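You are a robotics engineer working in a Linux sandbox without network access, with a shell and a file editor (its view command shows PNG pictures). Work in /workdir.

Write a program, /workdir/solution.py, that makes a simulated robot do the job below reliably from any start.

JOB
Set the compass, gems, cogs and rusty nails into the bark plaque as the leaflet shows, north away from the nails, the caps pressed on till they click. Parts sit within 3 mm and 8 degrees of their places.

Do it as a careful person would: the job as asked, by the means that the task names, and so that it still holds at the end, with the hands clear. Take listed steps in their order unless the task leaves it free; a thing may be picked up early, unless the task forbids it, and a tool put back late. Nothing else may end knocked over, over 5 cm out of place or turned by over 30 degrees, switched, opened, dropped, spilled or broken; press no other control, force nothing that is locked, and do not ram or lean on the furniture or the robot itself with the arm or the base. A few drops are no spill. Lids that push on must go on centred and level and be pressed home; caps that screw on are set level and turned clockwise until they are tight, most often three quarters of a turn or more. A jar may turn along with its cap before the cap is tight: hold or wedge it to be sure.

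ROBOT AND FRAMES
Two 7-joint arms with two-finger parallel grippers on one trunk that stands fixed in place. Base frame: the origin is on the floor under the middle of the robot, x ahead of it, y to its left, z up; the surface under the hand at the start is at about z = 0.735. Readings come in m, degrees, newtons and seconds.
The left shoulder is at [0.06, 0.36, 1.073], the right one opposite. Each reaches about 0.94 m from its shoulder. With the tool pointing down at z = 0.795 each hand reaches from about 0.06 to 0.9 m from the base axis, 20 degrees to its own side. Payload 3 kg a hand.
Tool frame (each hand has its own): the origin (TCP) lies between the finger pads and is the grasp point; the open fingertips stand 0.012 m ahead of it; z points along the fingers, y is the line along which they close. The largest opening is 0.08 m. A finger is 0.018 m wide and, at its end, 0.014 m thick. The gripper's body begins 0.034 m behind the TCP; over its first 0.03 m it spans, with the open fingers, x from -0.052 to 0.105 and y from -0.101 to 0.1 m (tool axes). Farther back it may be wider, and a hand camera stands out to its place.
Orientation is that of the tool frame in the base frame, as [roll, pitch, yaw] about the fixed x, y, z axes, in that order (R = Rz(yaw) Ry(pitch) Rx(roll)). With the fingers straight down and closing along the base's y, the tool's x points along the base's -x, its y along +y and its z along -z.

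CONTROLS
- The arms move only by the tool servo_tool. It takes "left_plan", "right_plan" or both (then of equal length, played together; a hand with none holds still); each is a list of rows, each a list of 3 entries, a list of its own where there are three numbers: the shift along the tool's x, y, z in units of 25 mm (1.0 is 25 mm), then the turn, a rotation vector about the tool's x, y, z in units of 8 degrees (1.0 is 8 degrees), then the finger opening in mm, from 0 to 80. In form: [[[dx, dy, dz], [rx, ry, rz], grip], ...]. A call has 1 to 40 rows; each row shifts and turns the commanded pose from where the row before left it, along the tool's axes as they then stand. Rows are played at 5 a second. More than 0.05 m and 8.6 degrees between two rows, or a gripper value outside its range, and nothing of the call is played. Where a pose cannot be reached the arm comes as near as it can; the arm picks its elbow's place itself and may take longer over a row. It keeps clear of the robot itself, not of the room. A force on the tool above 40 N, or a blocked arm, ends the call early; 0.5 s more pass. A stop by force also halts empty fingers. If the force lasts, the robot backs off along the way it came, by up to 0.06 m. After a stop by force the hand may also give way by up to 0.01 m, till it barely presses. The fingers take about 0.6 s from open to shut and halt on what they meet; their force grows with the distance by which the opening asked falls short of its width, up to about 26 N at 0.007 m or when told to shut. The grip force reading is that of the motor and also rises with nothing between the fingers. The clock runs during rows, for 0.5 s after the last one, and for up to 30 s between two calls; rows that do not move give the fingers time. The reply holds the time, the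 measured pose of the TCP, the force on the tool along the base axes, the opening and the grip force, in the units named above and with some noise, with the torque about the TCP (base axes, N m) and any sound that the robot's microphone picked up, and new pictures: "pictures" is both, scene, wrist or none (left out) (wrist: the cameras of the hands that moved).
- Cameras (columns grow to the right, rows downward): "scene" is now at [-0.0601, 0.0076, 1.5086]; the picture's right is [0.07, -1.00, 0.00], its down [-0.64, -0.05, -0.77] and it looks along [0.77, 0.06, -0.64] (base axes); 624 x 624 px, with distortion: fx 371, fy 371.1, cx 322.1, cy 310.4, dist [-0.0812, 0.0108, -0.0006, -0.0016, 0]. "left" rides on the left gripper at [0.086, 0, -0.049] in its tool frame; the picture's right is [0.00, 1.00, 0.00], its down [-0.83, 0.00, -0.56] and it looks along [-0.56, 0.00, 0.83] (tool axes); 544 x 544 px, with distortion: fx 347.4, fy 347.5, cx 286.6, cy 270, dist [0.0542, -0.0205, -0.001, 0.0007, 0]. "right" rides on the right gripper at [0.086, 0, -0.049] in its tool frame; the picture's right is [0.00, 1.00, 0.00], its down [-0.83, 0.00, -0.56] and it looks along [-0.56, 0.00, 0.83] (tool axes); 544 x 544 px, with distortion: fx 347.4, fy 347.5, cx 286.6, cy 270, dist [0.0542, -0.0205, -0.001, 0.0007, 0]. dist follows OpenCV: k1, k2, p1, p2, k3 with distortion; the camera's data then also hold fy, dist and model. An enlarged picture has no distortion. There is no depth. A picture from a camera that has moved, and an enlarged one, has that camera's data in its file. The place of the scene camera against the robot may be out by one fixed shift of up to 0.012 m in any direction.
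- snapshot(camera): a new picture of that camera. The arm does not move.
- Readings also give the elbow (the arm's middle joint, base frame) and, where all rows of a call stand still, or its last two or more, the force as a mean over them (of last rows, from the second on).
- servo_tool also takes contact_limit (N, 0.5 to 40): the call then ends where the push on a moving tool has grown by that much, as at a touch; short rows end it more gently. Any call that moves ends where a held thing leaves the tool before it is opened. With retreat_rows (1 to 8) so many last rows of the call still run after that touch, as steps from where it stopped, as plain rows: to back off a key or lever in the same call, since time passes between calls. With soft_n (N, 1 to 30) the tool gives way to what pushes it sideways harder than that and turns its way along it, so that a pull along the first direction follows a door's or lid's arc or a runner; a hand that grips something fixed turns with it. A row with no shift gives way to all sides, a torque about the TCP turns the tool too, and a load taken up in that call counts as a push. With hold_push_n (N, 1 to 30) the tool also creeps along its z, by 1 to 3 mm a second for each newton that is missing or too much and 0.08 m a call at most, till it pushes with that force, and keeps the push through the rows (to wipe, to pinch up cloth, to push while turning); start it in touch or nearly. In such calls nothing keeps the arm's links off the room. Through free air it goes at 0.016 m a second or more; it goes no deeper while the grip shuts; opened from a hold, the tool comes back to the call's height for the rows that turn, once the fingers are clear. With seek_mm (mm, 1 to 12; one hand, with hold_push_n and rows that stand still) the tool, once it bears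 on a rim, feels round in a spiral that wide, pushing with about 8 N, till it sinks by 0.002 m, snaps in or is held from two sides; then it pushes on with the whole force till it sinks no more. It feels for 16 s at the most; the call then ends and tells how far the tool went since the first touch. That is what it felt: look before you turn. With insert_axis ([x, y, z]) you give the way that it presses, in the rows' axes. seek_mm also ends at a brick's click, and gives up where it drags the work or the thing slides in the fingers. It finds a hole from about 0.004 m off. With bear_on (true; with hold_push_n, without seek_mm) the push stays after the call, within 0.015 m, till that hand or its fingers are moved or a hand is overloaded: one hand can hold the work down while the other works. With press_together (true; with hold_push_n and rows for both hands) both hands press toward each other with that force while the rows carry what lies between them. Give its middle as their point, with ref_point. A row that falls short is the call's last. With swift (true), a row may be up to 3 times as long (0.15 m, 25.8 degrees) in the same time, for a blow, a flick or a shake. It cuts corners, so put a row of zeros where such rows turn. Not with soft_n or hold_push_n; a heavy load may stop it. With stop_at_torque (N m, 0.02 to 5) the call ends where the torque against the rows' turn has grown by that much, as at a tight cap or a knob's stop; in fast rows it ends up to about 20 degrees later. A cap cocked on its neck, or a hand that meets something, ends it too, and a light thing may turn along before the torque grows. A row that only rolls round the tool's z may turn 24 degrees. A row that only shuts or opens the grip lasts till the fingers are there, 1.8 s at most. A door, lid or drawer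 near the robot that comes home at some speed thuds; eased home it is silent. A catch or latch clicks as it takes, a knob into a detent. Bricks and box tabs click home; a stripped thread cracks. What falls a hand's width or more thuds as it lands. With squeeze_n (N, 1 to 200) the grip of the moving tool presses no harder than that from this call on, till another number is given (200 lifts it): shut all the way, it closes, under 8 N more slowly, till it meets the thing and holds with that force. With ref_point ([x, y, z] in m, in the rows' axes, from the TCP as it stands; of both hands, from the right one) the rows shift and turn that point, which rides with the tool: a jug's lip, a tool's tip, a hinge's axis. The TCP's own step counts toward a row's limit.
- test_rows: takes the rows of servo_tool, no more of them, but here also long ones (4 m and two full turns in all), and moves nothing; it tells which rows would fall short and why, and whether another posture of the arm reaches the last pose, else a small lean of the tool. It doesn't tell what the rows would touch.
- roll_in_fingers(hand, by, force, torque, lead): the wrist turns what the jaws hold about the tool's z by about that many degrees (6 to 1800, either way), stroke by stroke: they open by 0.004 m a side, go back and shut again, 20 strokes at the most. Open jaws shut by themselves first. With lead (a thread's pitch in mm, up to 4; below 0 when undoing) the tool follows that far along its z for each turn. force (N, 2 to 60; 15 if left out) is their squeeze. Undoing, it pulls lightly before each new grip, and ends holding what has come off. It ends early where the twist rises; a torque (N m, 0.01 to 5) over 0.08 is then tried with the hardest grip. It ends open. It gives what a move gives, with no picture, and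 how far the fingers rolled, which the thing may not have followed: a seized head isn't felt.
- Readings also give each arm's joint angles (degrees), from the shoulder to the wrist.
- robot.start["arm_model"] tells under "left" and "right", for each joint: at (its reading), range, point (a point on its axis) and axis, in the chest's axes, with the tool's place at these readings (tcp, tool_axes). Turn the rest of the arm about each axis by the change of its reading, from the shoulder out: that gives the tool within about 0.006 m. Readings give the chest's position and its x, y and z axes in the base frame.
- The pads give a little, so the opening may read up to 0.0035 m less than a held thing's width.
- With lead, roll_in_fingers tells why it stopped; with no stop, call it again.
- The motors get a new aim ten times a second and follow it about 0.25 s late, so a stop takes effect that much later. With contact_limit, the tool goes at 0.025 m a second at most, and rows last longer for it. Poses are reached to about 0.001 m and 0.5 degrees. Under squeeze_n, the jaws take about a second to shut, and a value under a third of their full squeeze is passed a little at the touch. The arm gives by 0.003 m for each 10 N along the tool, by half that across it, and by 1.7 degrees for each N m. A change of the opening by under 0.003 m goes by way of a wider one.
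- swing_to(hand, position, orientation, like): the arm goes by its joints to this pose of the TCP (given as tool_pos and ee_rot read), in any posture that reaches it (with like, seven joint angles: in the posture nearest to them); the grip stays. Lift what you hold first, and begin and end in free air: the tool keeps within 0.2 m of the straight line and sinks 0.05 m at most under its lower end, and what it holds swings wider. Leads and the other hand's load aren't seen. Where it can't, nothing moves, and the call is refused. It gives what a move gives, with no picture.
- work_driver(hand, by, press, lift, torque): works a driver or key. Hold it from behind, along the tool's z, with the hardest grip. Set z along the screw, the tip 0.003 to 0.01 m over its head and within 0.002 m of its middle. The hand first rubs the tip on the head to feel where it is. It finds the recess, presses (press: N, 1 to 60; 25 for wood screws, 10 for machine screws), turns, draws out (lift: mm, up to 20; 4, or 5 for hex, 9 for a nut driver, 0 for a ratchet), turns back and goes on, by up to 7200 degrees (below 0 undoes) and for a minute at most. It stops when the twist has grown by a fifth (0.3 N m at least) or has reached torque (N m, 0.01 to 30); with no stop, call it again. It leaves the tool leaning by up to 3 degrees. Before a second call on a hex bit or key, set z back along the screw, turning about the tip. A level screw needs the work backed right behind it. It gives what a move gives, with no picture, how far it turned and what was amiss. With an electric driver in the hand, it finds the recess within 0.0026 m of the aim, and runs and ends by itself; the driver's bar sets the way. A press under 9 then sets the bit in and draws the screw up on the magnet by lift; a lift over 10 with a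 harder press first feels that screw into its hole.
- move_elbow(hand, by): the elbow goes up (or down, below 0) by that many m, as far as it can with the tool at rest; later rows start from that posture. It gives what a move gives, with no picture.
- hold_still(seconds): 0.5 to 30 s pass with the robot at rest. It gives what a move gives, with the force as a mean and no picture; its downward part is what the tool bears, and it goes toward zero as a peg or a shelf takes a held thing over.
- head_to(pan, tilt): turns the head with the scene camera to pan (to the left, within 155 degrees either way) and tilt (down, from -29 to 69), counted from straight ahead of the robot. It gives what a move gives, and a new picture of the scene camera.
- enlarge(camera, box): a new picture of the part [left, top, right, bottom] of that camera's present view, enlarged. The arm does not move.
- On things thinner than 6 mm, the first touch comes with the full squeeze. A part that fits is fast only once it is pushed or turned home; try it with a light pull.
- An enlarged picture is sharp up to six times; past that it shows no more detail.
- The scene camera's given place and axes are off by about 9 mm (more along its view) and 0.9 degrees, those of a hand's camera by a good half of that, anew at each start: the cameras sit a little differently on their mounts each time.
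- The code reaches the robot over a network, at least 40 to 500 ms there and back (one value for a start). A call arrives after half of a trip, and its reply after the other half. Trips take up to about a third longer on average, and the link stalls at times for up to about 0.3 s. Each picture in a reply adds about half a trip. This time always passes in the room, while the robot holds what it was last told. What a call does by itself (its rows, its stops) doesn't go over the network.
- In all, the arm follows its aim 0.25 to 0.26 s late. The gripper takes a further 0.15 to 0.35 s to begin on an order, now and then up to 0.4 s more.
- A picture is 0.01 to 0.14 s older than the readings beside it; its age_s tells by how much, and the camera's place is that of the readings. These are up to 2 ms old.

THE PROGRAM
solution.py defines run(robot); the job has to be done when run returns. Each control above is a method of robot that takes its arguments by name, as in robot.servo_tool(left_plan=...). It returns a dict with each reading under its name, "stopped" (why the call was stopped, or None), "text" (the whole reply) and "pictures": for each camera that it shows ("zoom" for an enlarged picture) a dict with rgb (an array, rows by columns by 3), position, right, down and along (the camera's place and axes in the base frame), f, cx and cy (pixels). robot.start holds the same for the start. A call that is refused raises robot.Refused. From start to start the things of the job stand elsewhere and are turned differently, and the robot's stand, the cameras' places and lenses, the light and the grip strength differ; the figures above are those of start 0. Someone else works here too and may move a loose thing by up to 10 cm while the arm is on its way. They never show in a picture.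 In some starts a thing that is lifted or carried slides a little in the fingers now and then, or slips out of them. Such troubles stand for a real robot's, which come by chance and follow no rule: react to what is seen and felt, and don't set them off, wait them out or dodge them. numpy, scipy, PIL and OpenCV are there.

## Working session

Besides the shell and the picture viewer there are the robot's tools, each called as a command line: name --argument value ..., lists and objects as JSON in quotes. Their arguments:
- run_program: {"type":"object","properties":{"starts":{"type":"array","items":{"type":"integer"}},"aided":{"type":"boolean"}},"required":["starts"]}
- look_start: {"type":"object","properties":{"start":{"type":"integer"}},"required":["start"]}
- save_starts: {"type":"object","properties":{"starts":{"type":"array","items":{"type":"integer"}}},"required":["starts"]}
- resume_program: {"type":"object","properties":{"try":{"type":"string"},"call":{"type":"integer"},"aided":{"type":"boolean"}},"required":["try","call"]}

Start 0 reads:
time_s: 0.0
left_tool_pos: [0.6107, 0.2596, 0.9997]
left_ee_rot: [-180.0, 0.0, 180.0]
left_ft_force: [0.1, 0.0, -0.3]
left_torque: [0.01, 0.0, 0.0]
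left_gripper_width: 0.0801
left_grip_force: 0.0
left_joint angles: [6.2, 6.6, 4.2, 121.3, -0.6, 52.1, 10.8]
left_elbow: [0.1784, 0.3408, 1.3779]
right_tool_pos: [0.5146, -0.2151, 1.0583]
right_ee_rot: [180.0, 0.0, -180.0]
right_ft_force: [0.4, 0.0, 0.7]
right_torque: [0.02, 0.01, 0.0]
right_gripper_width: 0.0801
right_grip_force: 0.0
right_joint angles: [12.4, -11.2, 5.1, 133.2, 1.2, 58.0, 16.8]
right_elbow: [0.0773, -0.3482, 1.396]
chest position: [0.0001, -0.0001, 1.0731]
chest axes: [[1.0, 0.0, 0.0], [0.0, 1.0, 0.0], [0.0, 0.0, 1.0]]
head pan, tilt: [4.2, 39.9]
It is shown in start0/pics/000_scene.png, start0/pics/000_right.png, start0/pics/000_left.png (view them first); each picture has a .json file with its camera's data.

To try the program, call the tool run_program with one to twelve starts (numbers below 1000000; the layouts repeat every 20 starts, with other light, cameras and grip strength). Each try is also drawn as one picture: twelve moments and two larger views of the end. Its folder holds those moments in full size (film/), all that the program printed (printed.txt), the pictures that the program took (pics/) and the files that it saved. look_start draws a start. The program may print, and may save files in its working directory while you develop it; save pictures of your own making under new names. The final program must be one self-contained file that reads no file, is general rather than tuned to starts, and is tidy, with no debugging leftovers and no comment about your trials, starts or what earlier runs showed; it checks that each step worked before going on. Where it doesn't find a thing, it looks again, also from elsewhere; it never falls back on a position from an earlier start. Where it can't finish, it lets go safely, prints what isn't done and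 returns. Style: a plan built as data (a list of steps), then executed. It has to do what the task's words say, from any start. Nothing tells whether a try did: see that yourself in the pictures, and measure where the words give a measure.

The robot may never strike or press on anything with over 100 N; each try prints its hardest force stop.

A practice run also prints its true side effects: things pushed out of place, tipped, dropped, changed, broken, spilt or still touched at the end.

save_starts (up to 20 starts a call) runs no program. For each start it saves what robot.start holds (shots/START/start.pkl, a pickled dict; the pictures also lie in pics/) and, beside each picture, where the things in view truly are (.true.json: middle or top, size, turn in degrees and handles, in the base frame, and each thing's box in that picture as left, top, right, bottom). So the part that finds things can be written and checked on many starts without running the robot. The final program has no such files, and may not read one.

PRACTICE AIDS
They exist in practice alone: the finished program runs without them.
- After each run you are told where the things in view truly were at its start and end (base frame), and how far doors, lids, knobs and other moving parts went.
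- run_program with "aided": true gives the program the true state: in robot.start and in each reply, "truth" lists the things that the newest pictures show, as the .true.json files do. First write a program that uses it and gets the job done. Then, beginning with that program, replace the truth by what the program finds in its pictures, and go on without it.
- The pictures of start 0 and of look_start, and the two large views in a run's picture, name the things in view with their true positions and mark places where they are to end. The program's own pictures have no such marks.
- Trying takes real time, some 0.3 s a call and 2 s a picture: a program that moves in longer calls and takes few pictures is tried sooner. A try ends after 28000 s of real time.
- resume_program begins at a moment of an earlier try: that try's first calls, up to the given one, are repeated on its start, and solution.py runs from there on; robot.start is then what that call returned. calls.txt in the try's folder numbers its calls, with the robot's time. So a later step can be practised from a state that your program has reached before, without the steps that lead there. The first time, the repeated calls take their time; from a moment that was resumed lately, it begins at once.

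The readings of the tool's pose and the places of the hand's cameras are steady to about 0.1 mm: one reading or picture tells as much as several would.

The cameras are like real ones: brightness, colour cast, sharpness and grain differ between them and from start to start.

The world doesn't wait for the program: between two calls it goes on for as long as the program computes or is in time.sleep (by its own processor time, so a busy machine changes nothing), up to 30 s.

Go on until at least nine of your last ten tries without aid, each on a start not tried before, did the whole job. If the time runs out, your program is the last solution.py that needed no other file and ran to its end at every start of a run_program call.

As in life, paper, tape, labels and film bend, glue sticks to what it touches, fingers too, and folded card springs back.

```bash
cd /workdir; ls -laR . | head -50; cat start0/pics/*.json; nproc; free -g; python3 -c "import cv2, scipy, numpy; print(cv2.__version__, scipy.__version__, numpy.__version__)"
```

```text
.:
total 16
drwxr-xr-x  4 agent agent 4096 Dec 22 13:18 .
drwxr-xr-x 22 root  root  4096 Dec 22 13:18 ..
drwxr-xr-x  2 agent agent 4096 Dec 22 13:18 pics
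drwxr-xr-x  3 agent agent 4096 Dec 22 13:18 start0

./pics:
total 8
drwxr-xr-x 2 agent agent 4096 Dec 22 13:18 .
drwxr-xr-x 4 agent agent 4096 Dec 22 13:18 ..

./start0:
total 12
drwxr-xr-x 3 agent agent 4096 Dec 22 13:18 .
drwxr-xr-x 4 agent agent 4096 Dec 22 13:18 ..
drwxr-xr-x 2 agent agent 4096 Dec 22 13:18 pics

./start0/pics:
total 1172
drwxr-xr-x 2 agent agent   4096 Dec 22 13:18 .
drwxr-xr-x 3 agent agent   4096 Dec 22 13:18 ..
-rw-r--r-- 1 agent agent    274 Jan  1  1970 000_left.json
-rw-r--r-- 1 agent agent 346331 Jan  1  1970 000_left.png
-rw-r--r-- 1 agent agent    276 Jan  1  1970 000_right.json
-rw-r--r-- 1 agent agent 362557 Jan  1  1970 000_right.png
-rw-r--r-- 1 agent agent    279 Jan  1  1970 000_scene.json
-rw-r--r-- 1 agent agent 462984 Jan  1  1970 000_scene.png
{"position": [0.5247, 0.2593, 1.0501], "right": [0.0003, 1.0, -0.0006], "down": [0.8262, 0.0001, 0.5633], "along": [0.5633, -0.0006, -0.8262], "f": 347.4, "cx": 286.6, "cy": 270.0, "fy": 347.5, "dist": [0.0542, -0.0205, -0.001, 0.0007, 0], "model": "radial", "age_s": 0.096}{"position": [0.4278, -0.2154, 1.1081], "right": [0.0004, 1.0, -0.0004], "down": [0.8261, -0.0001, 0.5634], "along": [0.5634, -0.0006, -0.8261], "f": 347.4, "cx": 286.6, "cy": 270.0, "fy": 347.5, "dist": [0.0542, -0.0205, -0.001, 0.0007, 0], "model": "radial", "age_s": 0.099}{"position": [-0.0601, 0.0076, 1.5086], "right": [0.0728, -0.9973, 0.0], "down": [-0.6395, -0.0467, -0.7674], "along": [0.7654, 0.0559, -0.6412], "f": 371.0, "cx": 322.1, "cy": 310.4, "fy": 371.1, "dist": [-0.0812, 0.0108, -0.0006, -0.0016, 0], "model": "radial", "age_s": 0.113}2
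               total        used        free      shared  buff/cache   available
Mem:               3           0           3           0           0           3
Swap:              0           0           0
4.12.0 1.16.1 2.3.5
```

View /workdir/start0/pics/000_scene.png

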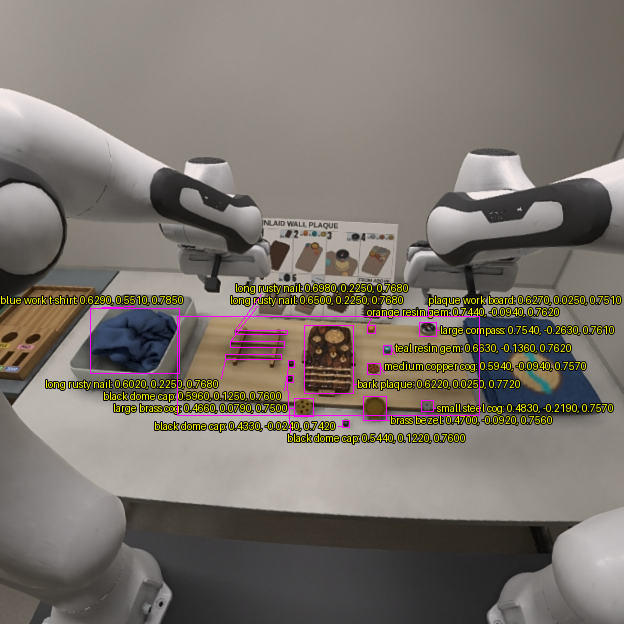

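View /workdir/start0/pics/000_right.png

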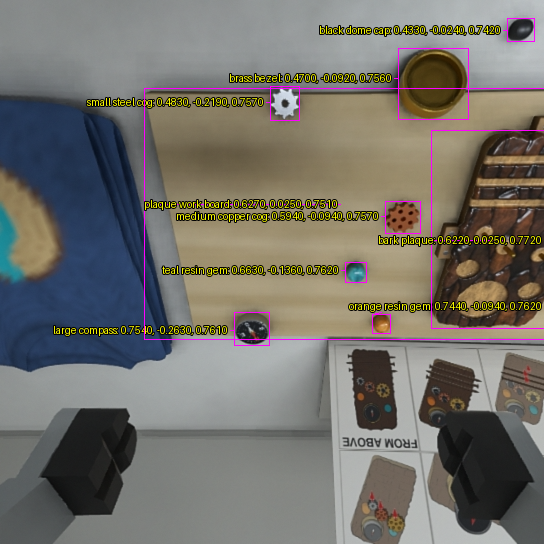

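View /workdir/start0/pics/000_left.png

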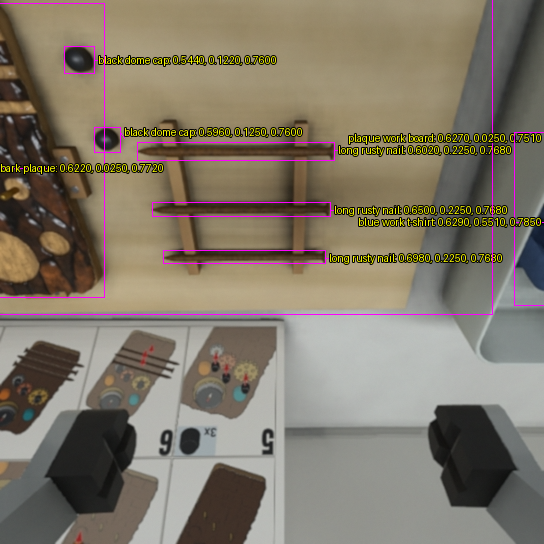

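save_starts --starts '[0,1,2,3,4,5,6,7,8,9,10,11,12,13,14,15,16,17,18,19]'

```text
shots/0: start.pkl, pics/000_scene.true.json, pics/000_right.true.json, pics/000_left.true.json
shots/1: start.pkl, pics/000_scene.true.json, pics/000_right.true.json, pics/000_left.true.json
shots/2: start.pkl, pics/000_scene.true.json, pics/000_right.true.json, pics/000_left.true.json
shots/3: start.pkl, pics/000_scene.true.json, pics/000_right.true.json, pics/000_left.true.json
shots/4: start.pkl, pics/000_scene.true.json, pics/000_right.true.json, pics/000_left.true.json
shots/5: start.pkl, pics/000_scene.true.json, pics/000_right.true.json, pics/000_left.true.json
shots/6: start.pkl, pics/000_scene.true.json, pics/000_right.true.json, pics/000_left.true.json
shots/7: start.pkl, pics/000_scene.true.json, pics/000_right.true.json, pics/000_left.true.json
shots/8: start.pkl, pics/000_scene.true.json, pics/000_right.true.json, pics/000_left.true.json
shots/9: start.pkl, pics/000_scene.true.json, pics/000_right.true.json, pics/000_left.true.json
shots/10: start.pkl, pics/000_scene.true.json, pics/000_right.true.json, pics/000_left.true.json
shots/11: start.pkl, pics/000_scene.true.json, pics/000_right.true.json, pics/000_left.true.json
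shots/12: start.pkl, pics/000_scene.true.json, pics/000_right.true.json, pics/000_left.true.json
shots/13: start.pkl, pics/000_scene.true.json, pics/000_right.true.json, pics/000_left.true.json
shots/14: start.pkl, pics/000_scene.true.json, pics/000_right.true.json, pics/000_left.true.json
shots/15: start.pkl, pics/000_scene.true.json, pics/000_right.true.json, pics/000_left.true.json
shots/16: start.pkl, pics/000_scene.true.json, pics/000_right.true.json, pics/000_left.true.json
shots/17: start.pkl, pics/000_scene.true.json, pics/000_right.true.json, pics/000_left.true.json
shots/18: start.pkl, pics/000_scene.true.json, pics/000_right.true.json, pics/000_left.true.json
shots/19: start.pkl, pics/000_scene.true.json, pics/000_right.true.json, pics/000_left.true.json
```

look_start --start 1

```text
time_s: 0.0
left_tool_pos: [0.5498, 0.274, 1.0817]
left_ee_rot: [-180.0, 0.0, 180.0]
left_ft_force: [-0.1, -0.6, -0.2]
left_torque: [-0.01, 0.0, 0.05]
left_gripper_width: 0.08
left_grip_force: 0.0
left_joint angles: [6.0, -9.0, 3.8, 127.3, 0.7, 61.7, 9.5]
left_elbow: [0.0895, 0.3512, 1.3987]
right_tool_pos: [0.5767, -0.3107, 1.0883]
right_ee_rot: [180.0, 0.0, -180.0]
right_ft_force: [0.8, 0.7, 0.8]
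right_torque: [0.03, 0.03, 0.01]
right_gripper_width: 0.0801
right_grip_force: 0.1
right_joint angles: [3.2, -5.6, 2.2, 122.5, 0.2, 63.1, 5.2]
right_elbow: [0.1105, -0.3549, 1.3957]
chest position: [-0.0, -0.0, 1.0729]
chest axes: [[1.0, 0.0004, 0.0], [-0.0004, 1.0, 0.0], [0.0, 0.0, 1.0]]
head pan, tilt: [2.1, 41.6]
pictures: runs/002_start1/pics/000_scene.png, runs/002_start1/pics/000_right.png, runs/002_start1/pics/000_left.png
```

```bash
cd /workdir; cat shots/0/pics/000_scene.true.json | python3 -m json.tool --compact; echo; python3 -c "
import pickle
d=pickle.load(open('shots/0/start.pkl','rb'))
for k,v in d.items():
    if k!='pictures': print(k, v)
for k,v in d['pictures'].items(): print(k,{a:(b if a!='rgb' else b.shape) for a,b in v.items()})
"; pip list 2>/dev/null; which gcc g++ clang
```

```text
{"time_s":0.0,"things":[{"name":"brass bezel","centre":[0.47,-0.092,0.756],"size":[0.054,0.054,0.013],"yaw":40.0,"tilt":37,"foot_top_z":[0.728,0.784],"box":[363,396,386,420]},{"name":"large compass","centre":[0.754,-0.263,0.761],"size":[0.045,0.045,0.016],"yaw":-65.0,"tilt":0,"foot_top_z":[0.753,0.769],"box":[419,322,436,336]},{"name":"teal resin gem","centre":[0.663,-0.136,0.762],"size":[0.022,0.022,0.018],"yaw":168.0,"tilt":0,"foot_top_z":[0.753,0.771],"box":[383,345,391,354]},{"name":"orange resin gem","centre":[0.744,-0.094,0.762],"size":[0.022,0.022,0.018],"yaw":-89.0,"tilt":0,"foot_top_z":[0.753,0.771],"box":[367,325,375,333]},{"name":"large brass cog","centre":[0.466,0.079,0.75],"size":[0.043,0.041,0.008],"yaw":22.0,"tilt":35,"foot_top_z":[0.731,0.769],"box":[294,398,313,416]},{"name":"medium copper cog","centre":[0.594,-0.094,0.757],"size":[0.033,0.031,0.008],"yaw":135.0,"tilt":0,"foot_top_z":[0.753,0.761],"box":[367,363,380,374]},{"name":"small steel cog","centre":[0.483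,-0.219,0.757],"size":[0.025,0.024,0.008],"yaw":64.0,"tilt":0,"foot_top_z":[0.753,0.761],"box":[421,400,433,411]},{"name":"long rusty nail","centre":[0.602,0.225,0.768],"size":[0.15,0.012,0.012],"yaw":-90.0,"tilt":0,"foot_top_z":[0.762,0.774],"box":[225,354,281,359]},{"name":"long rusty nail","centre":[0.65,0.225,0.768],"size":[0.15,0.012,0.012],"yaw":-90.0,"tilt":0,"foot_top_z":[0.762,0.774],"box":[230,341,284,347]},{"name":"long rusty nail","centre":[0.698,0.225,0.768],"size":[0.15,0.012,0.012],"yaw":-90.0,"tilt":0,"foot_top_z":[0.762,0.774],"box":[235,330,287,334]},{"name":"black dome cap","centre":[0.433,-0.024,0.742],"size":[0.015,0.015,0.014],"yaw":26.0,"tilt":0,"foot_top_z":[0.735,0.749],"box":[342,420,349,427]},{"name":"black dome cap","centre":[0.596,0.125,0.76],"size":[0.015,0.015,0.014],"yaw":-129.0,"tilt":0,"foot_top_z":[0.753,0.767],"box":[288,360,294,367]},{"name":"black dome cap","centre":[0.544,0.122,0.76],"size":[0.015,0.015,0.014],"yaw":124.0,"tilt":0,"foot_top_z":[0.753,0.767],"box":[287,375,293,382]},{"name":"bark plaque","centre":[0.622,0.025,0.772],"size":[0.116,0.222,0.038],"yaw":-90.0,"tilt":0,"foot_top_z":[0.753,0.791],"box":[304,325,353,393]},{"name":"plaque work board","centre":[0.627,0.025,0.751],"size":[0.74,0.3,0.033],"yaw":-90.0,"tilt":0,"foot_top_z":[0.735,0.768],"box":[177,316,479,415]},{"name":"blue work t-shirt","centre":[0.629,0.551,0.785],"corners":[[0.527,0.456,0.754],[0.724,0.471,0.743],[0.747,0.597,0.749],[0.544,0.639,0.807]],"top_z":0.88,"own_corners":[[0.586,0.453,0.741],[0.605,0.485,0.74],[0.669,0.455,0.769],[0.654,0.455,0.743]],"lies_open":0.12,"neck":[0.651,0.61,0.818],"box":[90,308,179,373]}]}

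stopped None
text time_s: 0.0
left_tool_pos: [0.6107, 0.2596, 0.9997]
left_ee_rot: [-180.0, 0.0, 180.0]
left_ft_force: [0.1, 0.0, -0.3]
left_torque: [0.01, 0.0, 0.0]
left_gripper_width: 0.0801
left_grip_force: 0.0
left_joint angles: [6.2, 6.6, 4.2, 121.3, -0.6, 52.1, 10.8]
left_elbow: [0.1784, 0.3408, 1.3779]
right_tool_pos: [0.5146, -0.2151, 1.0583]
right_ee_rot: [180.0, 0.0, -180.0]
right_ft_force: [0.4, 0.0, 0.7]
right_torque: [0.02, 0.01, 0.0]
right_gripper_width: 0.0801
right_grip_force: 0.0
right_joint angles: [12.4, -11.2, 5.1, 133.2, 1.2, 58.0, 16.8]
right_elbow: [0.0773, -0.3482, 1.396]
chest position: [0.0001, -0.0001, 1.0731]
chest axes: [[1.0, 0.0, 0.0], [0.0, 1.0, 0.0], [0.0, 0.0, 1.0]]
head pan, tilt: [4.2, 39.9]
time_s 0.0
left_tool_pos [0.6107, 0.2596, 0.9997]
left_ee_rot [-180.0, 0.0, 180.0]
left_ft_force [0.1, 0.0, -0.3]
left_torque [0.01, 0.0, 0.0]
left_gripper_width 0.0801
left_grip_force 0.0
left_joint angles [6.2, 6.6, 4.2, 121.3, -0.6, 52.1, 10.8]
left_elbow [0.1784, 0.3408, 1.3779]
right_tool_pos [0.5146, -0.2151, 1.0583]
right_ee_rot [180.0, 0.0, -180.0]
right_ft_force [0.4, 0.0, 0.7]
right_torque [0.02, 0.01, 0.0]
right_gripper_width 0.0801
right_grip_force 0.0
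right_joint angles [12.4, -11.2, 5.1, 133.2, 1.2, 58.0, 16.8]
right_elbow [0.0773, -0.3482, 1.396]
chest position [0.0001, -0.0001, 1.0731]
chest axes [[1.0, 0.0, 0.0], [0.0, 1.0, 0.0], [0.0, 0.0, 1.0]]
head pan, tilt [4.2, 39.9]
arm_model {'left': {'at': [6.25, 6.57, 4.18, 121.33, -0.61, 52.1, 10.77], 'range': [[-164.0, 164.0], [-99.0, 99.0], [-164.0, 164.0], [6.0, 174.0], [-164.0, 164.0], [-33.0, 179.0], [-209.0, 119.0]], 'point': [[0.06, 0.36, 0.0], [0.06, 0.36, 0.0], [0.096, 0.3561, 0.3139], [0.1766, 0.3412, 0.3045], [0.5242, 0.276, 0.1338], [0.5242, 0.276, 0.1338], [0.6107, 0.2595, 0.0268]], 'axis': [[0.0, 0.0, -1.0], [0.1088, 0.9941, 0.0], [-0.1138, 0.0125, -0.9934], [0.1804, 0.9836, -0.0083], [-0.7753, 0.1475, 0.6141], [0.1868, 0.9824, 0.0], [-0.0002, 0.0, 1.0]], 'slides': [False, False, False, False, False, False, False], 'tcp': [0.6107, 0.2595, -0.0732], 'tool_axes': [[-1.0, 0.0, -0.0002], [0.0, 1.0, 0.0], [0.0002, 0.0, -1.0]]}, 'right': {'at': [12.4, -11.21, 5.09, 133.16, 1.17, 58.01, 16.78], 'range': [[-164.0, 164.0], [-99.0, 99.0], [-164.0, 164.0], [6.0, 174.0], [-164.0, 164.0], [-33.0, 179.0], [-209.0, 119.0]], 'point': [[0.06, -0.36, 0.0], [0.06, -0.36, 0.0], [0.0, -0.3732, 0.31], [0.0772, -0.3487, 0.3259], [0.4303, -0.2405, 0.1925], [0.4303, -0.2405, 0.1925], [0.5146, -0.2151, 0.0855]], 'axis': [[0.0, 0.0, 1.0], [-0.2147, 0.9767, 0.0], [-0.1898, -0.0417, 0.9809], [-0.2989, 0.9541, -0.0173], [0.812, 0.2448, -0.5298], [-0.2887, 0.9574, 0.0], [0.0, 0.0, -1.0]], 'slides': [False, False, False, False, False, False, False], 'tcp': [0.5146, -0.2151, -0.0145], 'tool_axes': [[-1.0, 0.0, 0.0], [0.0, 1.0, 0.0], [0.0, 0.0, -1.0]]}}
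scene {'position': array([-0.0601,  0.0076,  1.5086]), 'right': array([ 0.0728, -0.9973,  0.    ]), 'down': array([-0.6395, -0.0467, -0.7674]), 'along': array([ 0.7654,  0.0559, -0.6412]), 'f': 371.0, 'cx': 322.1, 'cy': 310.4, 'fy': 371.1, 'dist': array([-0.0812,  0.0108, -0.0006, -0.0016,  0.    ]), 'model': 'radial', 'age_s': 0.113, 'rgb': (624, 624, 3)}
right {'position': array([ 0.4278, -0.2154,  1.1081]), 'right': array([ 4.e-04,  1.e+00, -4.e-04]), 'down': array([ 8.261e-01, -1.000e-04,  5.634e-01]), 'along': array([ 5.634e-01, -6.000e-04, -8.261e-01]), 'f': 347.4, 'cx': 286.6, 'cy': 270.0, 'fy': 347.5, 'dist': array([ 0.0542, -0.0205, -0.001 ,  0.0007,  0.    ]), 'model': 'radial', 'age_s': 0.099, 'rgb': (544, 544, 3)}
left {'position': array([0.5247, 0.2593, 1.0501]), 'right': array([ 3.e-04,  1.e+00, -6.e-04]), 'down': array([8.262e-01, 1.000e-04, 5.633e-01]), 'along': array([ 5.633e-01, -6.000e-04, -8.262e-01]), 'f': 347.4, 'cx': 286.6, 'cy': 270.0, 'fy': 347.5, 'dist': array([ 0.0542, -0.0205, -0.001 ,  0.0007,  0.    ]), 'model': 'radial', 'age_s': 0.096, 'rgb': (544, 544, 3)}which: no gcc in (/usr/local/sbin:/usr/local/bin:/usr/sbin:/usr/bin:/sbin:/bin)
which: no g++ in (/usr/local/sbin:/usr/local/bin:/usr/sbin:/usr/bin:/sbin:/bin)
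which: no clang in (/usr/local/sbin:/usr/local/bin:/usr/sbin:/usr/bin:/sbin:/bin)
```

View /workdir/runs/002_start1/pics/000_scene.png

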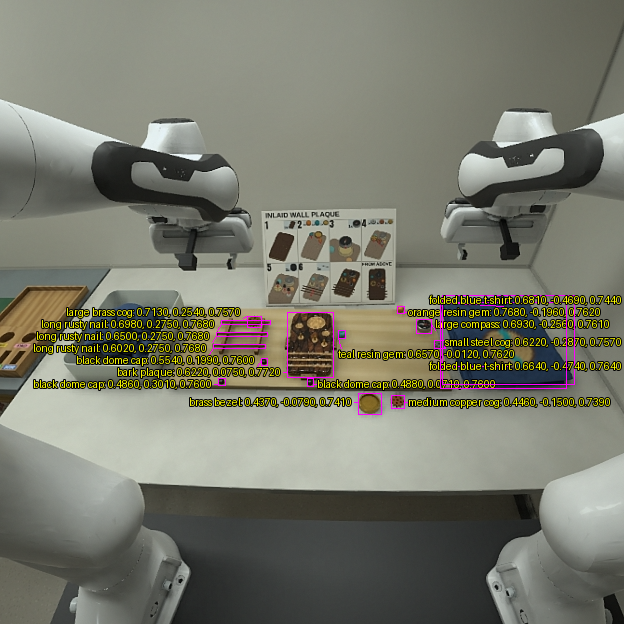

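```bash
cd /workdir; cat > lay.py <<'E'
import json,glob
def truth(s):
    out={}
    for c in ['scene','left','right']:
        for t in json.load(open(f'shots/{s}/pics/000_{c}.true.json'))['things']:
            out[(t['name'],tuple(t.get('centre',[0])))]=t
    return list(out.values())
if __name__=='__main__':
  for s in range(20):
    print('--',s)
    print(' | '.join(f"{t['name'].replace('long rusty ','').replace('black dome ','').replace(' resin','')} {t['centre']} y{t.get('yaw')}"+(f" TILT{t['tilt']}" if t.get('tilt') else '') for t in truth(s) if 'shirt' not in t['name']))
E
python3 lay.py
cat > solution.py <<'E'
def run(robot):
    robot.enlarge(camera='scene', box=[255,195,400,320])
    for r in range(2):
        for c in range(4):
            x=262+c*33; y=218+r*43
            robot.enlarge(camera='scene', box=[x-8,y-2,x+41,y+47])
    robot.enlarge(camera='scene', box=[270,305,350,385])
E
```

```text
-- 0
brass bezel [0.47, -0.092, 0.756] y40.0 TILT37 | large compass [0.754, -0.263, 0.761] y-65.0 | teal gem [0.663, -0.136, 0.762] y168.0 | orange gem [0.744, -0.094, 0.762] y-89.0 | large brass cog [0.466, 0.079, 0.75] y22.0 TILT35 | medium copper cog [0.594, -0.094, 0.757] y135.0 | small steel cog [0.483, -0.219, 0.757] y64.0 | nail [0.602, 0.225, 0.768] y-90.0 | nail [0.65, 0.225, 0.768] y-90.0 | nail [0.698, 0.225, 0.768] y-90.0 | cap [0.433, -0.024, 0.742] y26.0 | cap [0.596, 0.125, 0.76] y-129.0 | cap [0.544, 0.122, 0.76] y124.0 | bark plaque [0.622, 0.025, 0.772] y-90.0 | plaque work board [0.627, 0.025, 0.751] y-90.0
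-- 1
brass bezel [0.437, -0.079, 0.741] y-25.0 | large compass [0.693, -0.256, 0.761] y175.0 | teal gem [0.657, -0.012, 0.762] y-99.0 | orange gem [0.768, -0.196, 0.762] y-103.0 | large brass cog [0.713, 0.254, 0.757] y-82.0 | medium copper cog [0.446, -0.15, 0.739] y160.0 | small steel cog [0.622, -0.287, 0.757] y66.0 | nail [0.602, 0.275, 0.768] y-90.0 | nail [0.65, 0.275, 0.768] y-90.0 | nail [0.698, 0.275, 0.768] y-90.0 | cap [0.488, 0.071, 0.76] y-167.0 | cap [0.486, 0.301, 0.76] y-30.0 | cap [0.554, 0.199, 0.76] y55.0 | bark plaque [0.622, 0.075, 0.772] y-90.0
-- 2
brass bezel [0.469, 0.149, 0.755] y-125.0 TILT36 | large compass [0.442, -0.14, 0.743] y-127.0 | teal gem [0.621, -0.302, 0.762] y-57.0 | orange gem [0.673, -0.311, 0.762] y20.0 | large brass cog [0.757, -0.217, 0.757] y-32.0 | medium copper cog [0.692, -0.21, 0.757] y135.0 | small steel cog [0.493, -0.252, 0.757] y160.0 | nail [0.602, 0.225, 0.768] y-90.0 | nail [0.65, 0.225, 0.768] y-90.0 | nail [0.698, 0.225, 0.768] y-90.0 | cap [0.766, 0.227, 0.76] y30.0 | cap [0.543, 0.312, 0.76] y111.0 | cap [0.694, 0.328, 0.76] y-97.0 | bark plaque [0.622, 0.025, 0.772] y-90.0 | plaque work board [0.627, 0.025, 0.751] y-90.0
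-- 3
brass bezel [0.518, -0.3, 0.755] y148.0 TILT34 | large compass [0.728, -0.39, 0.761] y-38.0 | teal gem [0.588, -0.315, 0.762] y-139.0 | orange gem [0.486, -0.202, 0.744] y21.0 | large brass cog [0.613, -0.21, 0.757] y-56.0 | medium copper cog [0.68, -0.191, 0.757] y-52.0 | small steel cog [0.742, -0.18, 0.757] y-114.0 | nail [0.652, 0.125, 0.768] y-90.0 | nail [0.7, 0.125, 0.768] y-90.0 | nail [0.748, 0.125, 0.768] y-90.0 | cap [0.78, 0.038, 0.76] y-124.0 | cap [0.819, 0.083, 0.76] y45.0 | cap [0.565, 0.218, 0.76] y-144.0 | bark plaque [0.672, -0.075, 0.772] y-90.0
-- 4
brass bezel [0.587, -0.141, 0.759] y176.0 | large compass [0.762, -0.055, 0.761] y81.0 | teal gem [0.591, 0.211, 0.762] y-163.0 | orange gem [0.561, 0.169, 0.762] y142.0 | large brass cog [0.489, 0.02, 0.739] y-106.0 | medium copper cog [0.792, -0.206, 0.757] y-155.0 | small steel cog [0.68, -0.079, 0.757] y-171.0 | nail [0.652, 0.275, 0.768] y-90.0 | nail [0.7, 0.275, 0.768] y-90.0 | nail [0.748, 0.275, 0.768] y-90.0 | cap [0.854, 0.044, 0.743] y162.0 TILT118 | cap [0.704, 0.162, 0.76] y-60.0 | bark plaque [0.672, 0.075, 0.772] y-90.0 | washing basket [0.685, 0.605, 0.777] y-180.0 | plaque work board [0.677, 0.075, 0.751] y-90.0
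-- 5
brass bezel [0.584, -0.306, 0.759] y-25.0 | large compass [0.683, -0.171, 0.761] y19.0 | teal gem [0.481, -0.077, 0.762] y95.0 | orange gem [0.755, -0.17, 0.762] y169.0 | large brass cog [0.48, -0.157, 0.757] y78.0 | medium copper cog [0.687, -0.082, 0.757] y-92.0 | small steel cog [0.507, -0.274, 0.757] y-33.0 | nail [0.602, 0.225, 0.768] y-90.0 | nail [0.65, 0.225, 0.768] y-90.0 | nail [0.698, 0.225, 0.768] y-90.0 | cap [0.511, 0.237, 0.76] y107.0 | cap [0.534, 0.349, 0.76] y-44.0 | cap [0.439, 0.175, 0.742] y43.0 | bark plaque [0.622, 0.025, 0.772] y-90.0
-- 6
brass bezel [0.602, -0.094, 0.759] y117.0 | large compass [0.787, -0.236, 0.755] y-35.0 TILT42 | teal gem [0.76, -0.166, 0.762] y53.0 | orange gem [0.591, -0.34, 0.762] y50.0 | large brass cog [0.523, -0.252, 0.757] y72.0 | medium copper cog [0.466, 0.021, 0.749] y-23.0 TILT43 | small steel cog [0.741, -0.113, 0.757] y-7.0 | nail [0.602, 0.225, 0.768] y-90.0 | nail [0.65, 0.225, 0.768] y-90.0 | nail [0.698, 0.225, 0.768] y-90.0 | cap [0.467, -0.043, 0.742] y99.0 | cap [0.784, 0.119, 0.742] y91.0 TILT89 | cap [0.753, 0.29, 0.76] y98.0 | bark plaque [0.622, 0.025, 0.772] y-90.0 | plaque work board [0.627, 0.025, 0.751] y-90.0
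-- 7
brass bezel [0.809, -0.292, 0.759] y-108.0 | large compass [0.651, -0.425, 0.761] y175.0 | teal gem [0.461, 0.11, 0.746] y-88.0 TILT90 | orange gem [0.55, -0.354, 0.762] y-97.0 | large brass cog [0.775, -0.178, 0.757] y-47.0 | medium copper cog [0.533, -0.202, 0.757] y-77.0 | small steel cog [0.722, -0.279, 0.757] y155.0 | nail [0.652, 0.125, 0.768] y-90.0 | nail [0.7, 0.125, 0.768] y-90.0 | nail [0.748, 0.125, 0.768] y-90.0 | cap [0.713, 0.234, 0.76] y-76.0 | cap [0.803, 0.132, 0.76] y-91.0 | cap [0.563, 0.045, 0.76] y75.0 | bark plaque [0.672, -0.075, 0.772] y-90.0 | plaque work board [0.677, -0.075, 0.751] y-90.0
-- 8
brass bezel [0.542, -0.275, 0.759] y38.0 | large compass [0.722, -0.238, 0.761] y-158.0 | teal gem [0.759, 0.018, 0.762] y13.0 | orange gem [0.433, 0.092, 0.744] y129.0 | large brass cog [0.684, -0.083, 0.757] y-136.0 | medium copper cog [0.443, -0.019, 0.739] y51.0 | small steel cog [0.479, -0.18, 0.757] y49.0 | nail [0.602, 0.225, 0.768] y-90.0 | nail [0.65, 0.225, 0.768] y-90.0 | nail [0.698, 0.225, 0.768] y-90.0 | cap [0.526, 0.124, 0.76] y14.0 | cap [0.558, -0.068, 0.76] y69.0 | cap [0.672, 0.123, 0.76] y143.0 | bark plaque [0.622, 0.025, 0.772] y-90.0 | plaque work board [0.627, 0.025, 0.751] y-90.0
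-- 9
brass bezel [0.747, -0.272, 0.759] y-21.0 | large compass [0.57, -0.366, 0.761] y-149.0 | teal gem [0.628, -0.379, 0.762] y73.0 | orange gem [0.555, -0.219, 0.762] y-112.0 | large brass cog [0.701, -0.351, 0.757] y-149.0 | medium copper cog [0.651, -0.427, 0.757] y78.0 | small steel cog [0.523, -0.137, 0.747] y-89.0 TILT90 | nail [0.652, 0.125, 0.768] y-90.0 | nail [0.7, 0.125, 0.768] y-90.0 | nail [0.748, 0.125, 0.768] y-90.0 | cap [0.734, 0.239, 0.76] y14.0 | cap [0.611, -0.159, 0.76] y-69.0 | cap [0.57, 0.26, 0.76] y-153.0 | bark plaque [0.672, -0.075, 0.772] y-90.0 | plaque work board [0.677, -0.075, 0.751] y-90.0
-- 10
brass bezel [0.748, 0.118, 0.759] y-179.0 | large compass [0.735, -0.231, 0.761] y-90.0 | teal gem [0.465, -0.212, 0.744] y126.0 | orange gem [0.559, -0.173, 0.762] y174.0 | large brass cog [0.618, -0.365, 0.757] y34.0 | medium copper cog [0.458, -0.072, 0.739] y45.0 | small steel cog [0.676, -0.192, 0.757] y-61.0 | nail [0.602, 0.175, 0.768] y-90.0 | nail [0.65, 0.175, 0.768] y-90.0 | nail [0.698, 0.175, 0.768] y-90.0 | cap [0.71, 0.056, 0.76] y-32.0 | cap [0.566, 0.107, 0.76] y-94.0 | cap [0.609, 0.29, 0.76] y70.0 | bark plaque [0.622, -0.025, 0.772] y-90.0 | plaque work board [0.627, -0.025, 0.751] y-90.0
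-- 11
brass bezel [0.676, -0.195, 0.759] y-22.0 | large compass [0.625, -0.095, 0.761] y-159.0 | teal gem [0.692, -0.009, 0.762] y-145.0 | orange gem [0.448, 0.196, 0.744] y65.0 | large brass cog [0.444, -0.092, 0.739] y-4.0 | medium copper cog [0.759, -0.024, 0.757] y-174.0 | small steel cog [0.58, -0.225, 0.757] y93.0 | nail [0.602, 0.325, 0.768] y-90.0 | nail [0.65, 0.325, 0.768] y-90.0 | nail [0.698, 0.325, 0.768] y-90.0 | cap [0.736, 0.392, 0.76] y74.0 | cap [0.743, 0.275, 0.76] y167.0 | cap [0.432, 0.344, 0.742] y-61.0 | bark plaque [0.622, 0.125, 0.772] y-90.0 | plaque work board [0.627, 0.125, 0.751] y-90.0
-- 12
brass bezel [0.713, -0.115, 0.759] y104.0 | large compass [0.679, -0.264, 0.761] y47.0 | teal gem [0.769, -0.23, 0.762] y-165.0 | orange gem [0.693, -0.204, 0.762] y125.0 | large brass cog [0.637, -0.079, 0.757] y110.0 | medium copper cog [0.519, -0.219, 0.757] y-102.0 | small steel cog [0.443, -0.083, 0.739] y-89.0 | nail [0.602, 0.225, 0.768] y-90.0 | nail [0.65, 0.225, 0.768] y-90.0 | nail [0.698, 0.225, 0.768] y-90.0 | cap [0.447, -0.138, 0.742] y103.0 | cap [0.495, 0.123, 0.76] y0.0 | bark plaque [0.622, 0.025, 0.772] y-90.0 | plaque work board [0.627, 0.025, 0.751] y-90.0
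-- 13
brass bezel [0.624, -0.062, 0.759] y16.0 | large compass [0.664, -0.212, 0.761] y157.0 | teal gem [0.488, -0.162, 0.762] y-117.0 | orange gem [0.766, 0.007, 0.762] y-172.0 | large brass cog [0.626, 0.177, 0.757] y-105.0 | medium copper cog [0.509, -0.219, 0.757] y6.0 | small steel cog [0.725, -0.043, 0.757] y15.0 | nail [0.602, 0.275, 0.768] y-90.0 | nail [0.65, 0.275, 0.768] y-90.0 | nail [0.698, 0.275, 0.768] y-90.0 | cap [0.74, 0.353, 0.76] y121.0 | cap [0.767, 0.134, 0.76] y43.0 | cap [0.763, 0.228, 0.76] y-105.0 | bark plaque [0.622, 0.075, 0.772] y-90.0 | plaque work board [0.627, 0.075, 0.751] y-90.0
-- 14
brass bezel [0.744, -0.07, 0.759] y136.0 | large compass [0.657, -0.268, 0.761] y-88.0 | teal gem [0.605, -0.289, 0.762] y3.0 | orange gem [0.622, -0.069, 0.762] y-13.0 | large brass cog [0.499, 0.254, 0.757] y-1.0 | medium copper cog [0.518, -0.184, 0.757] y-45.0 | small steel cog [0.667, -0.218, 0.757] y17.0 | nail [0.602, 0.275, 0.768] y-90.0 | nail [0.65, 0.275, 0.768] y-90.0 | nail [0.698, 0.275, 0.768] y-90.0 | cap [0.729, 0.322, 0.76] y-77.0 | cap [0.458, 0.327, 0.742] y-56.0 | cap [0.759, 0.093, 0.76] y-93.0 | bark plaque [0.622, 0.075, 0.772] y-90.0 | plaque work board [0.627, 0.075, 0.751] y-90.0
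-- 15
brass bezel [0.521, 0.256, 0.756] y123.0 TILT39 | large compass [0.74, -0.08, 0.761] y-159.0 | teal gem [0.852, 0.131, 0.746] y95.0 TILT128 | orange gem [0.496, 0.083, 0.744] y-84.0 | large brass cog [0.648, -0.225, 0.757] y127.0 | medium copper cog [0.588, 0.002, 0.757] y-82.0 | small steel cog [0.625, -0.137, 0.757] y111.0 | nail [0.652, 0.325, 0.768] y-90.0 | nail [0.7, 0.325, 0.768] y-90.0 | nail [0.748, 0.325, 0.768] y-90.0 | cap [0.497, 0.008, 0.742] y-135.0 | cap [0.64, 0.43, 0.76] y-105.0 | cap [0.77, 0.219, 0.76] y-165.0 | bark plaque [0.672, 0.125, 0.772] y-90.0 | plaque work board [0.677, 0.125, 0.751] y-90.0
-- 16
brass bezel [0.605, -0.147, 0.759] y55.0 | large compass [0.655, -0.231, 0.761] y-157.0 | teal gem [0.487, 0.105, 0.744] y-58.0 | orange gem [0.8, -0.128, 0.762] y131.0 | large brass cog [0.648, -0.299, 0.757] y-164.0 | medium copper cog [0.703, -0.385, 0.757] y92.0 | small steel cog [0.798, -0.221, 0.757] y-61.0 | nail [0.652, 0.175, 0.768] y-90.0 | nail [0.7, 0.175, 0.768] y-90.0 | nail [0.748, 0.175, 0.768] y-90.0 | cap [0.618, 0.108, 0.76] y46.0 | cap [0.52, 0.155, 0.742] y-90.0 TILT90 | cap [0.491, 0.058, 0.742] y119.0 | bark plaque [0.672, -0.025, 0.772] y-90.0 | plaque work board [0.677, -0.025, 0.751] y-90.0 | plaque leaflet [0.957, -0.008, 0.868] y-90.0
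-- 17
brass bezel [0.542, -0.072, 0.741] y-126.0 | large compass [0.806, -0.09, 0.761] y118.0 | teal gem [0.868, -0.201, 0.762] y19.0 | orange gem [0.515, 0.01, 0.746] y104.0 TILT90 | large brass cog [0.774, -0.29, 0.757] y94.0 | medium copper cog [0.675, -0.246, 0.757] y90.0 | small steel cog [0.611, -0.243, 0.757] y73.0 | nail [0.702, 0.225, 0.768] y-90.0 | nail [0.75, 0.225, 0.768] y-90.0 | nail [0.798, 0.225, 0.768] y-90.0 | cap [0.828, 0.235, 0.76] y114.0 | cap [0.616, 0.329, 0.76] y-17.0 | cap [0.689, 0.333, 0.76] y-37.0 | bark plaque [0.722, 0.025, 0.772] y-90.0 | plaque work board [0.727, 0.025, 0.751] y-90.0
-- 18
brass bezel [0.587, -0.099, 0.759] y147.0 | large compass [0.804, -0.105, 0.761] y-175.0 | teal gem [0.81, 0.167, 0.762] y-42.0 | orange gem [0.626, -0.253, 0.762] y109.0 | large brass cog [0.737, -0.241, 0.757] y-176.0 | medium copper cog [0.55, 0.008, 0.739] y146.0 | small steel cog [0.554, -0.166, 0.739] y-61.0 | nail [0.702, 0.275, 0.768] y-90.0 | nail [0.75, 0.275, 0.768] y-90.0 | nail [0.798, 0.275, 0.768] y-90.0 | cap [0.855, 0.253, 0.76] y-41.0 | cap [0.672, 0.316, 0.76] y-16.0 | cap [0.585, 0.149, 0.76] y-24.0 | bark plaque [0.722, 0.075, 0.772] y-90.0 | plaque work board [0.727, 0.075, 0.751] y-90.0
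-- 19
brass bezel [0.432, -0.015, 0.741] y106.0 | large compass [0.605, -0.05, 0.761] y-29.0 | teal gem [0.573, -0.18, 0.762] y-109.0 | orange gem [0.58, -0.232, 0.762] y83.0 | large brass cog [0.478, 0.263, 0.757] y35.0 | medium copper cog [0.679, 0.024, 0.757] y-178.0 | small steel cog [0.626, -0.21, 0.757] y32.0 | nail [0.602, 0.325, 0.768] y-90.0 | nail [0.65, 0.325, 0.768] y-90.0 | nail [0.698, 0.325, 0.768] y-90.0 | cap [0.48, 0.319, 0.76] y68.0 | cap [0.525, 0.409, 0.76] y-149.0 | cap [0.766, 0.332, 0.76] y-101.0 | bark plaque [0.622, 0.125, 0.772] y-90.0 | plaque work board [0.627, 0.125, 0.751] y-90.0
```

run_program --starts '[1]' --aided true

```text
start 1: the program ran to its end; ended at 4 s after 10 calls; force stops 0; side effects: none; picture: runs/003_start1/film.png
truly, at the start (base frame, m): brass bezel middle [0.437, -0.079, 0.741], turned -25.0 degrees; large compass middle [0.693, -0.256, 0.761], turned 175.0 degrees; teal resin gem middle [0.657, -0.012, 0.762], turned -99.0 degrees; orange resin gem middle [0.768, -0.196, 0.762], turned -103.0 degrees; large brass cog middle [0.713, 0.254, 0.757], turned -82.0 degrees; medium copper cog middle [0.446, -0.15, 0.739], turned 160.0 degrees; small steel cog middle [0.622, -0.287, 0.757], turned 66.0 degrees; long rusty nail middle [0.602, 0.275, 0.768], turned -90.0 degrees; long rusty nail middle [0.65, 0.275, 0.768], turned -90.0 degrees; long rusty nail middle [0.698, 0.275, 0.768], turned -90.0 degrees; black dome cap middle [0.488, 0.071, 0.76], turned -167.0 degrees; black dome cap middle [0.486, 0.301, 0.76], turned -30.0 degrees; black dome cap middle [0.554, 0.199, 0.76], turned 55.0 degrees; folded blue t-shirt middle [0.664, -0.474, 0.764], turned -89.0 degrees; bark plaque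 middle [0.622, 0.075, 0.772], turned -90.0 degrees; folded blue t-shirt middle [0.681, -0.469, 0.744], turned -91.0 degrees
truly, at the end (base frame, m): brass bezel middle [0.437, -0.079, 0.741], turned -25.0 degrees; large compass middle [0.693, -0.256, 0.761], turned 175.0 degrees; teal resin gem middle [0.657, -0.012, 0.762], turned -99.0 degrees; orange resin gem middle [0.768, -0.196, 0.762], turned -103.0 degrees; large brass cog middle [0.713, 0.254, 0.757], turned -82.0 degrees; medium copper cog middle [0.446, -0.15, 0.739], turned 160.0 degrees; small steel cog middle [0.622, -0.287, 0.757], turned 66.0 degrees; long rusty nail middle [0.602, 0.275, 0.768], turned -90.0 degrees; long rusty nail middle [0.65, 0.275, 0.768], turned -90.0 degrees; long rusty nail middle [0.698, 0.275, 0.768], turned -90.0 degrees; black dome cap middle [0.488, 0.071, 0.76], turned -167.0 degrees; black dome cap middle [0.486, 0.301, 0.76], turned -30.0 degrees; black dome cap middle [0.554, 0.199, 0.76], turned 55.0 degrees; folded blue t-shirt middle [0.664, -0.474, 0.764], turned -89.0 degrees; bark plaque middle [0.622, 0.075, 0.772], turned -90.0 degrees; folded blue t-shirt middle [0.681, -0.469, 0.744], turned -91.0 degrees
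```

View /workdir/runs/003_start1/film.png

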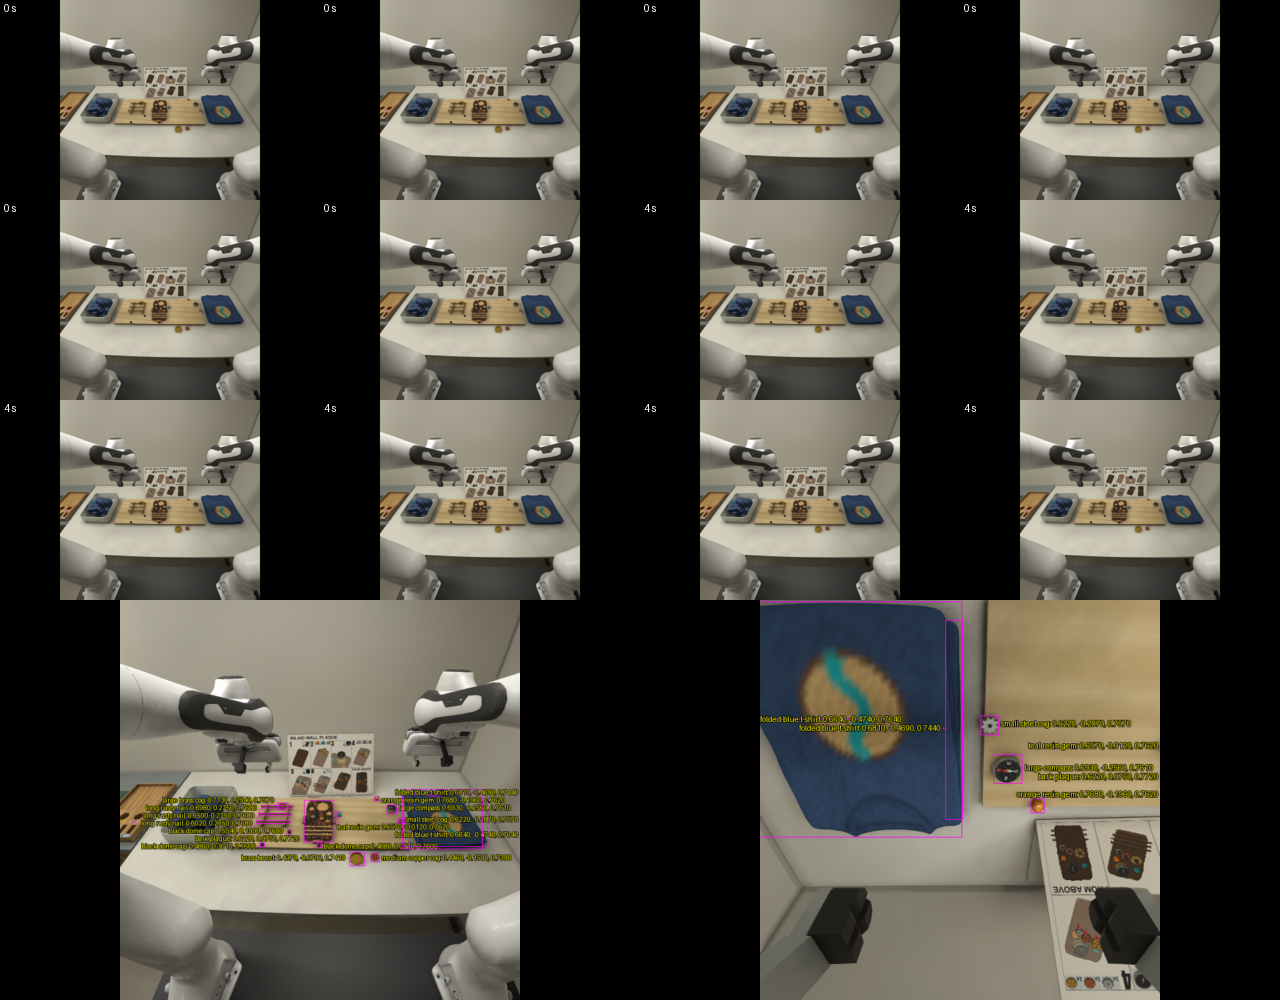

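View /workdir/runs/003_start1/pics/001_zoom.png

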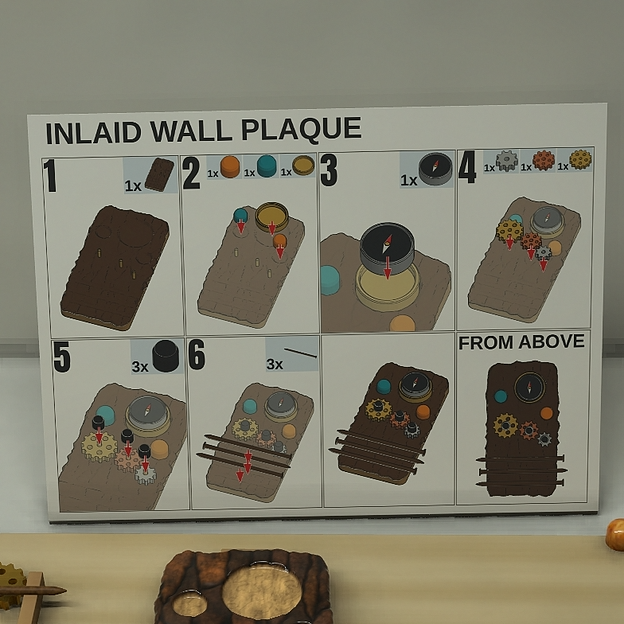

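View /workdir/runs/003_start1/pics/010_zoom.png

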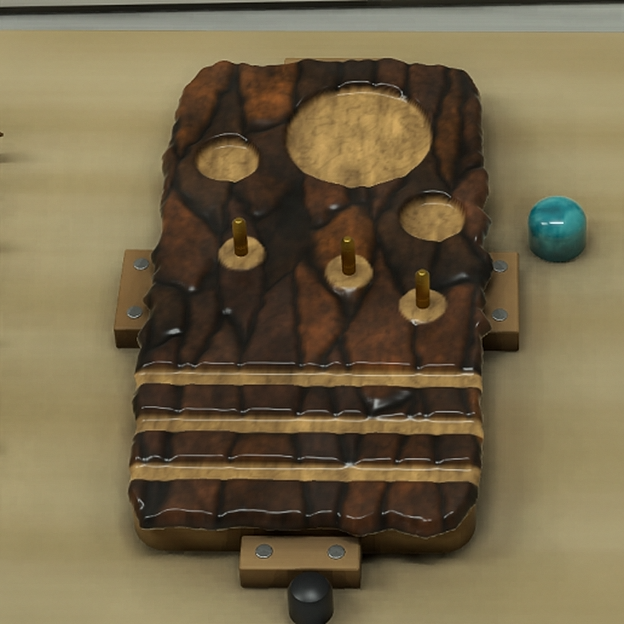

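```bash
cd /workdir; cat runs/003_start1/pics/010_zoom.json; cat > mont.py <<'E'
import sys,cv2,numpy as np
def mont(files,cols,size,out):
    ims=[]
    for f in files:
        im=cv2.imread(f) if isinstance(f,str) else f
        s=size/max(im.shape[:2])
        im=cv2.resize(im,None,fx=s,fy=s,interpolation=cv2.INTER_AREA if s<1 else cv2.INTER_CUBIC)
        c=np.zeros((size,size,3),np.uint8); c[:im.shape[0],:im.shape[1]]=im[:size,:size]
        if isinstance(f,str): cv2.putText(c,f.split('/')[-1][:-4],(3,12),0,0.4,(0,255,255),1)
        ims.append(c)
    while len(ims)%cols: ims.append(np.zeros((size,size,3),np.uint8))
    cv2.imwrite(out,np.vstack([np.hstack(ims[i:i+cols]) for i in range(0,len(ims),cols)]))
if __name__=='__main__':
    mont(sys.argv[4:],int(sys.argv[2]),int(sys.argv[3]),sys.argv[1])
E
python3 mont.py pics/leaf.png 4 380 runs/003_start1/pics/00[2-9]_zoom.png
```

```text
{"position": [-0.0616, 0.0038, 1.5054], "right": [0.0367, -0.9993, 0.0], "down": [-0.6636, -0.0244, -0.7476], "along": [0.7471, 0.0274, -0.6641], "f": 2795.9, "cx": 406.2, "cy": 42.0, "age_s": 0.101}
```

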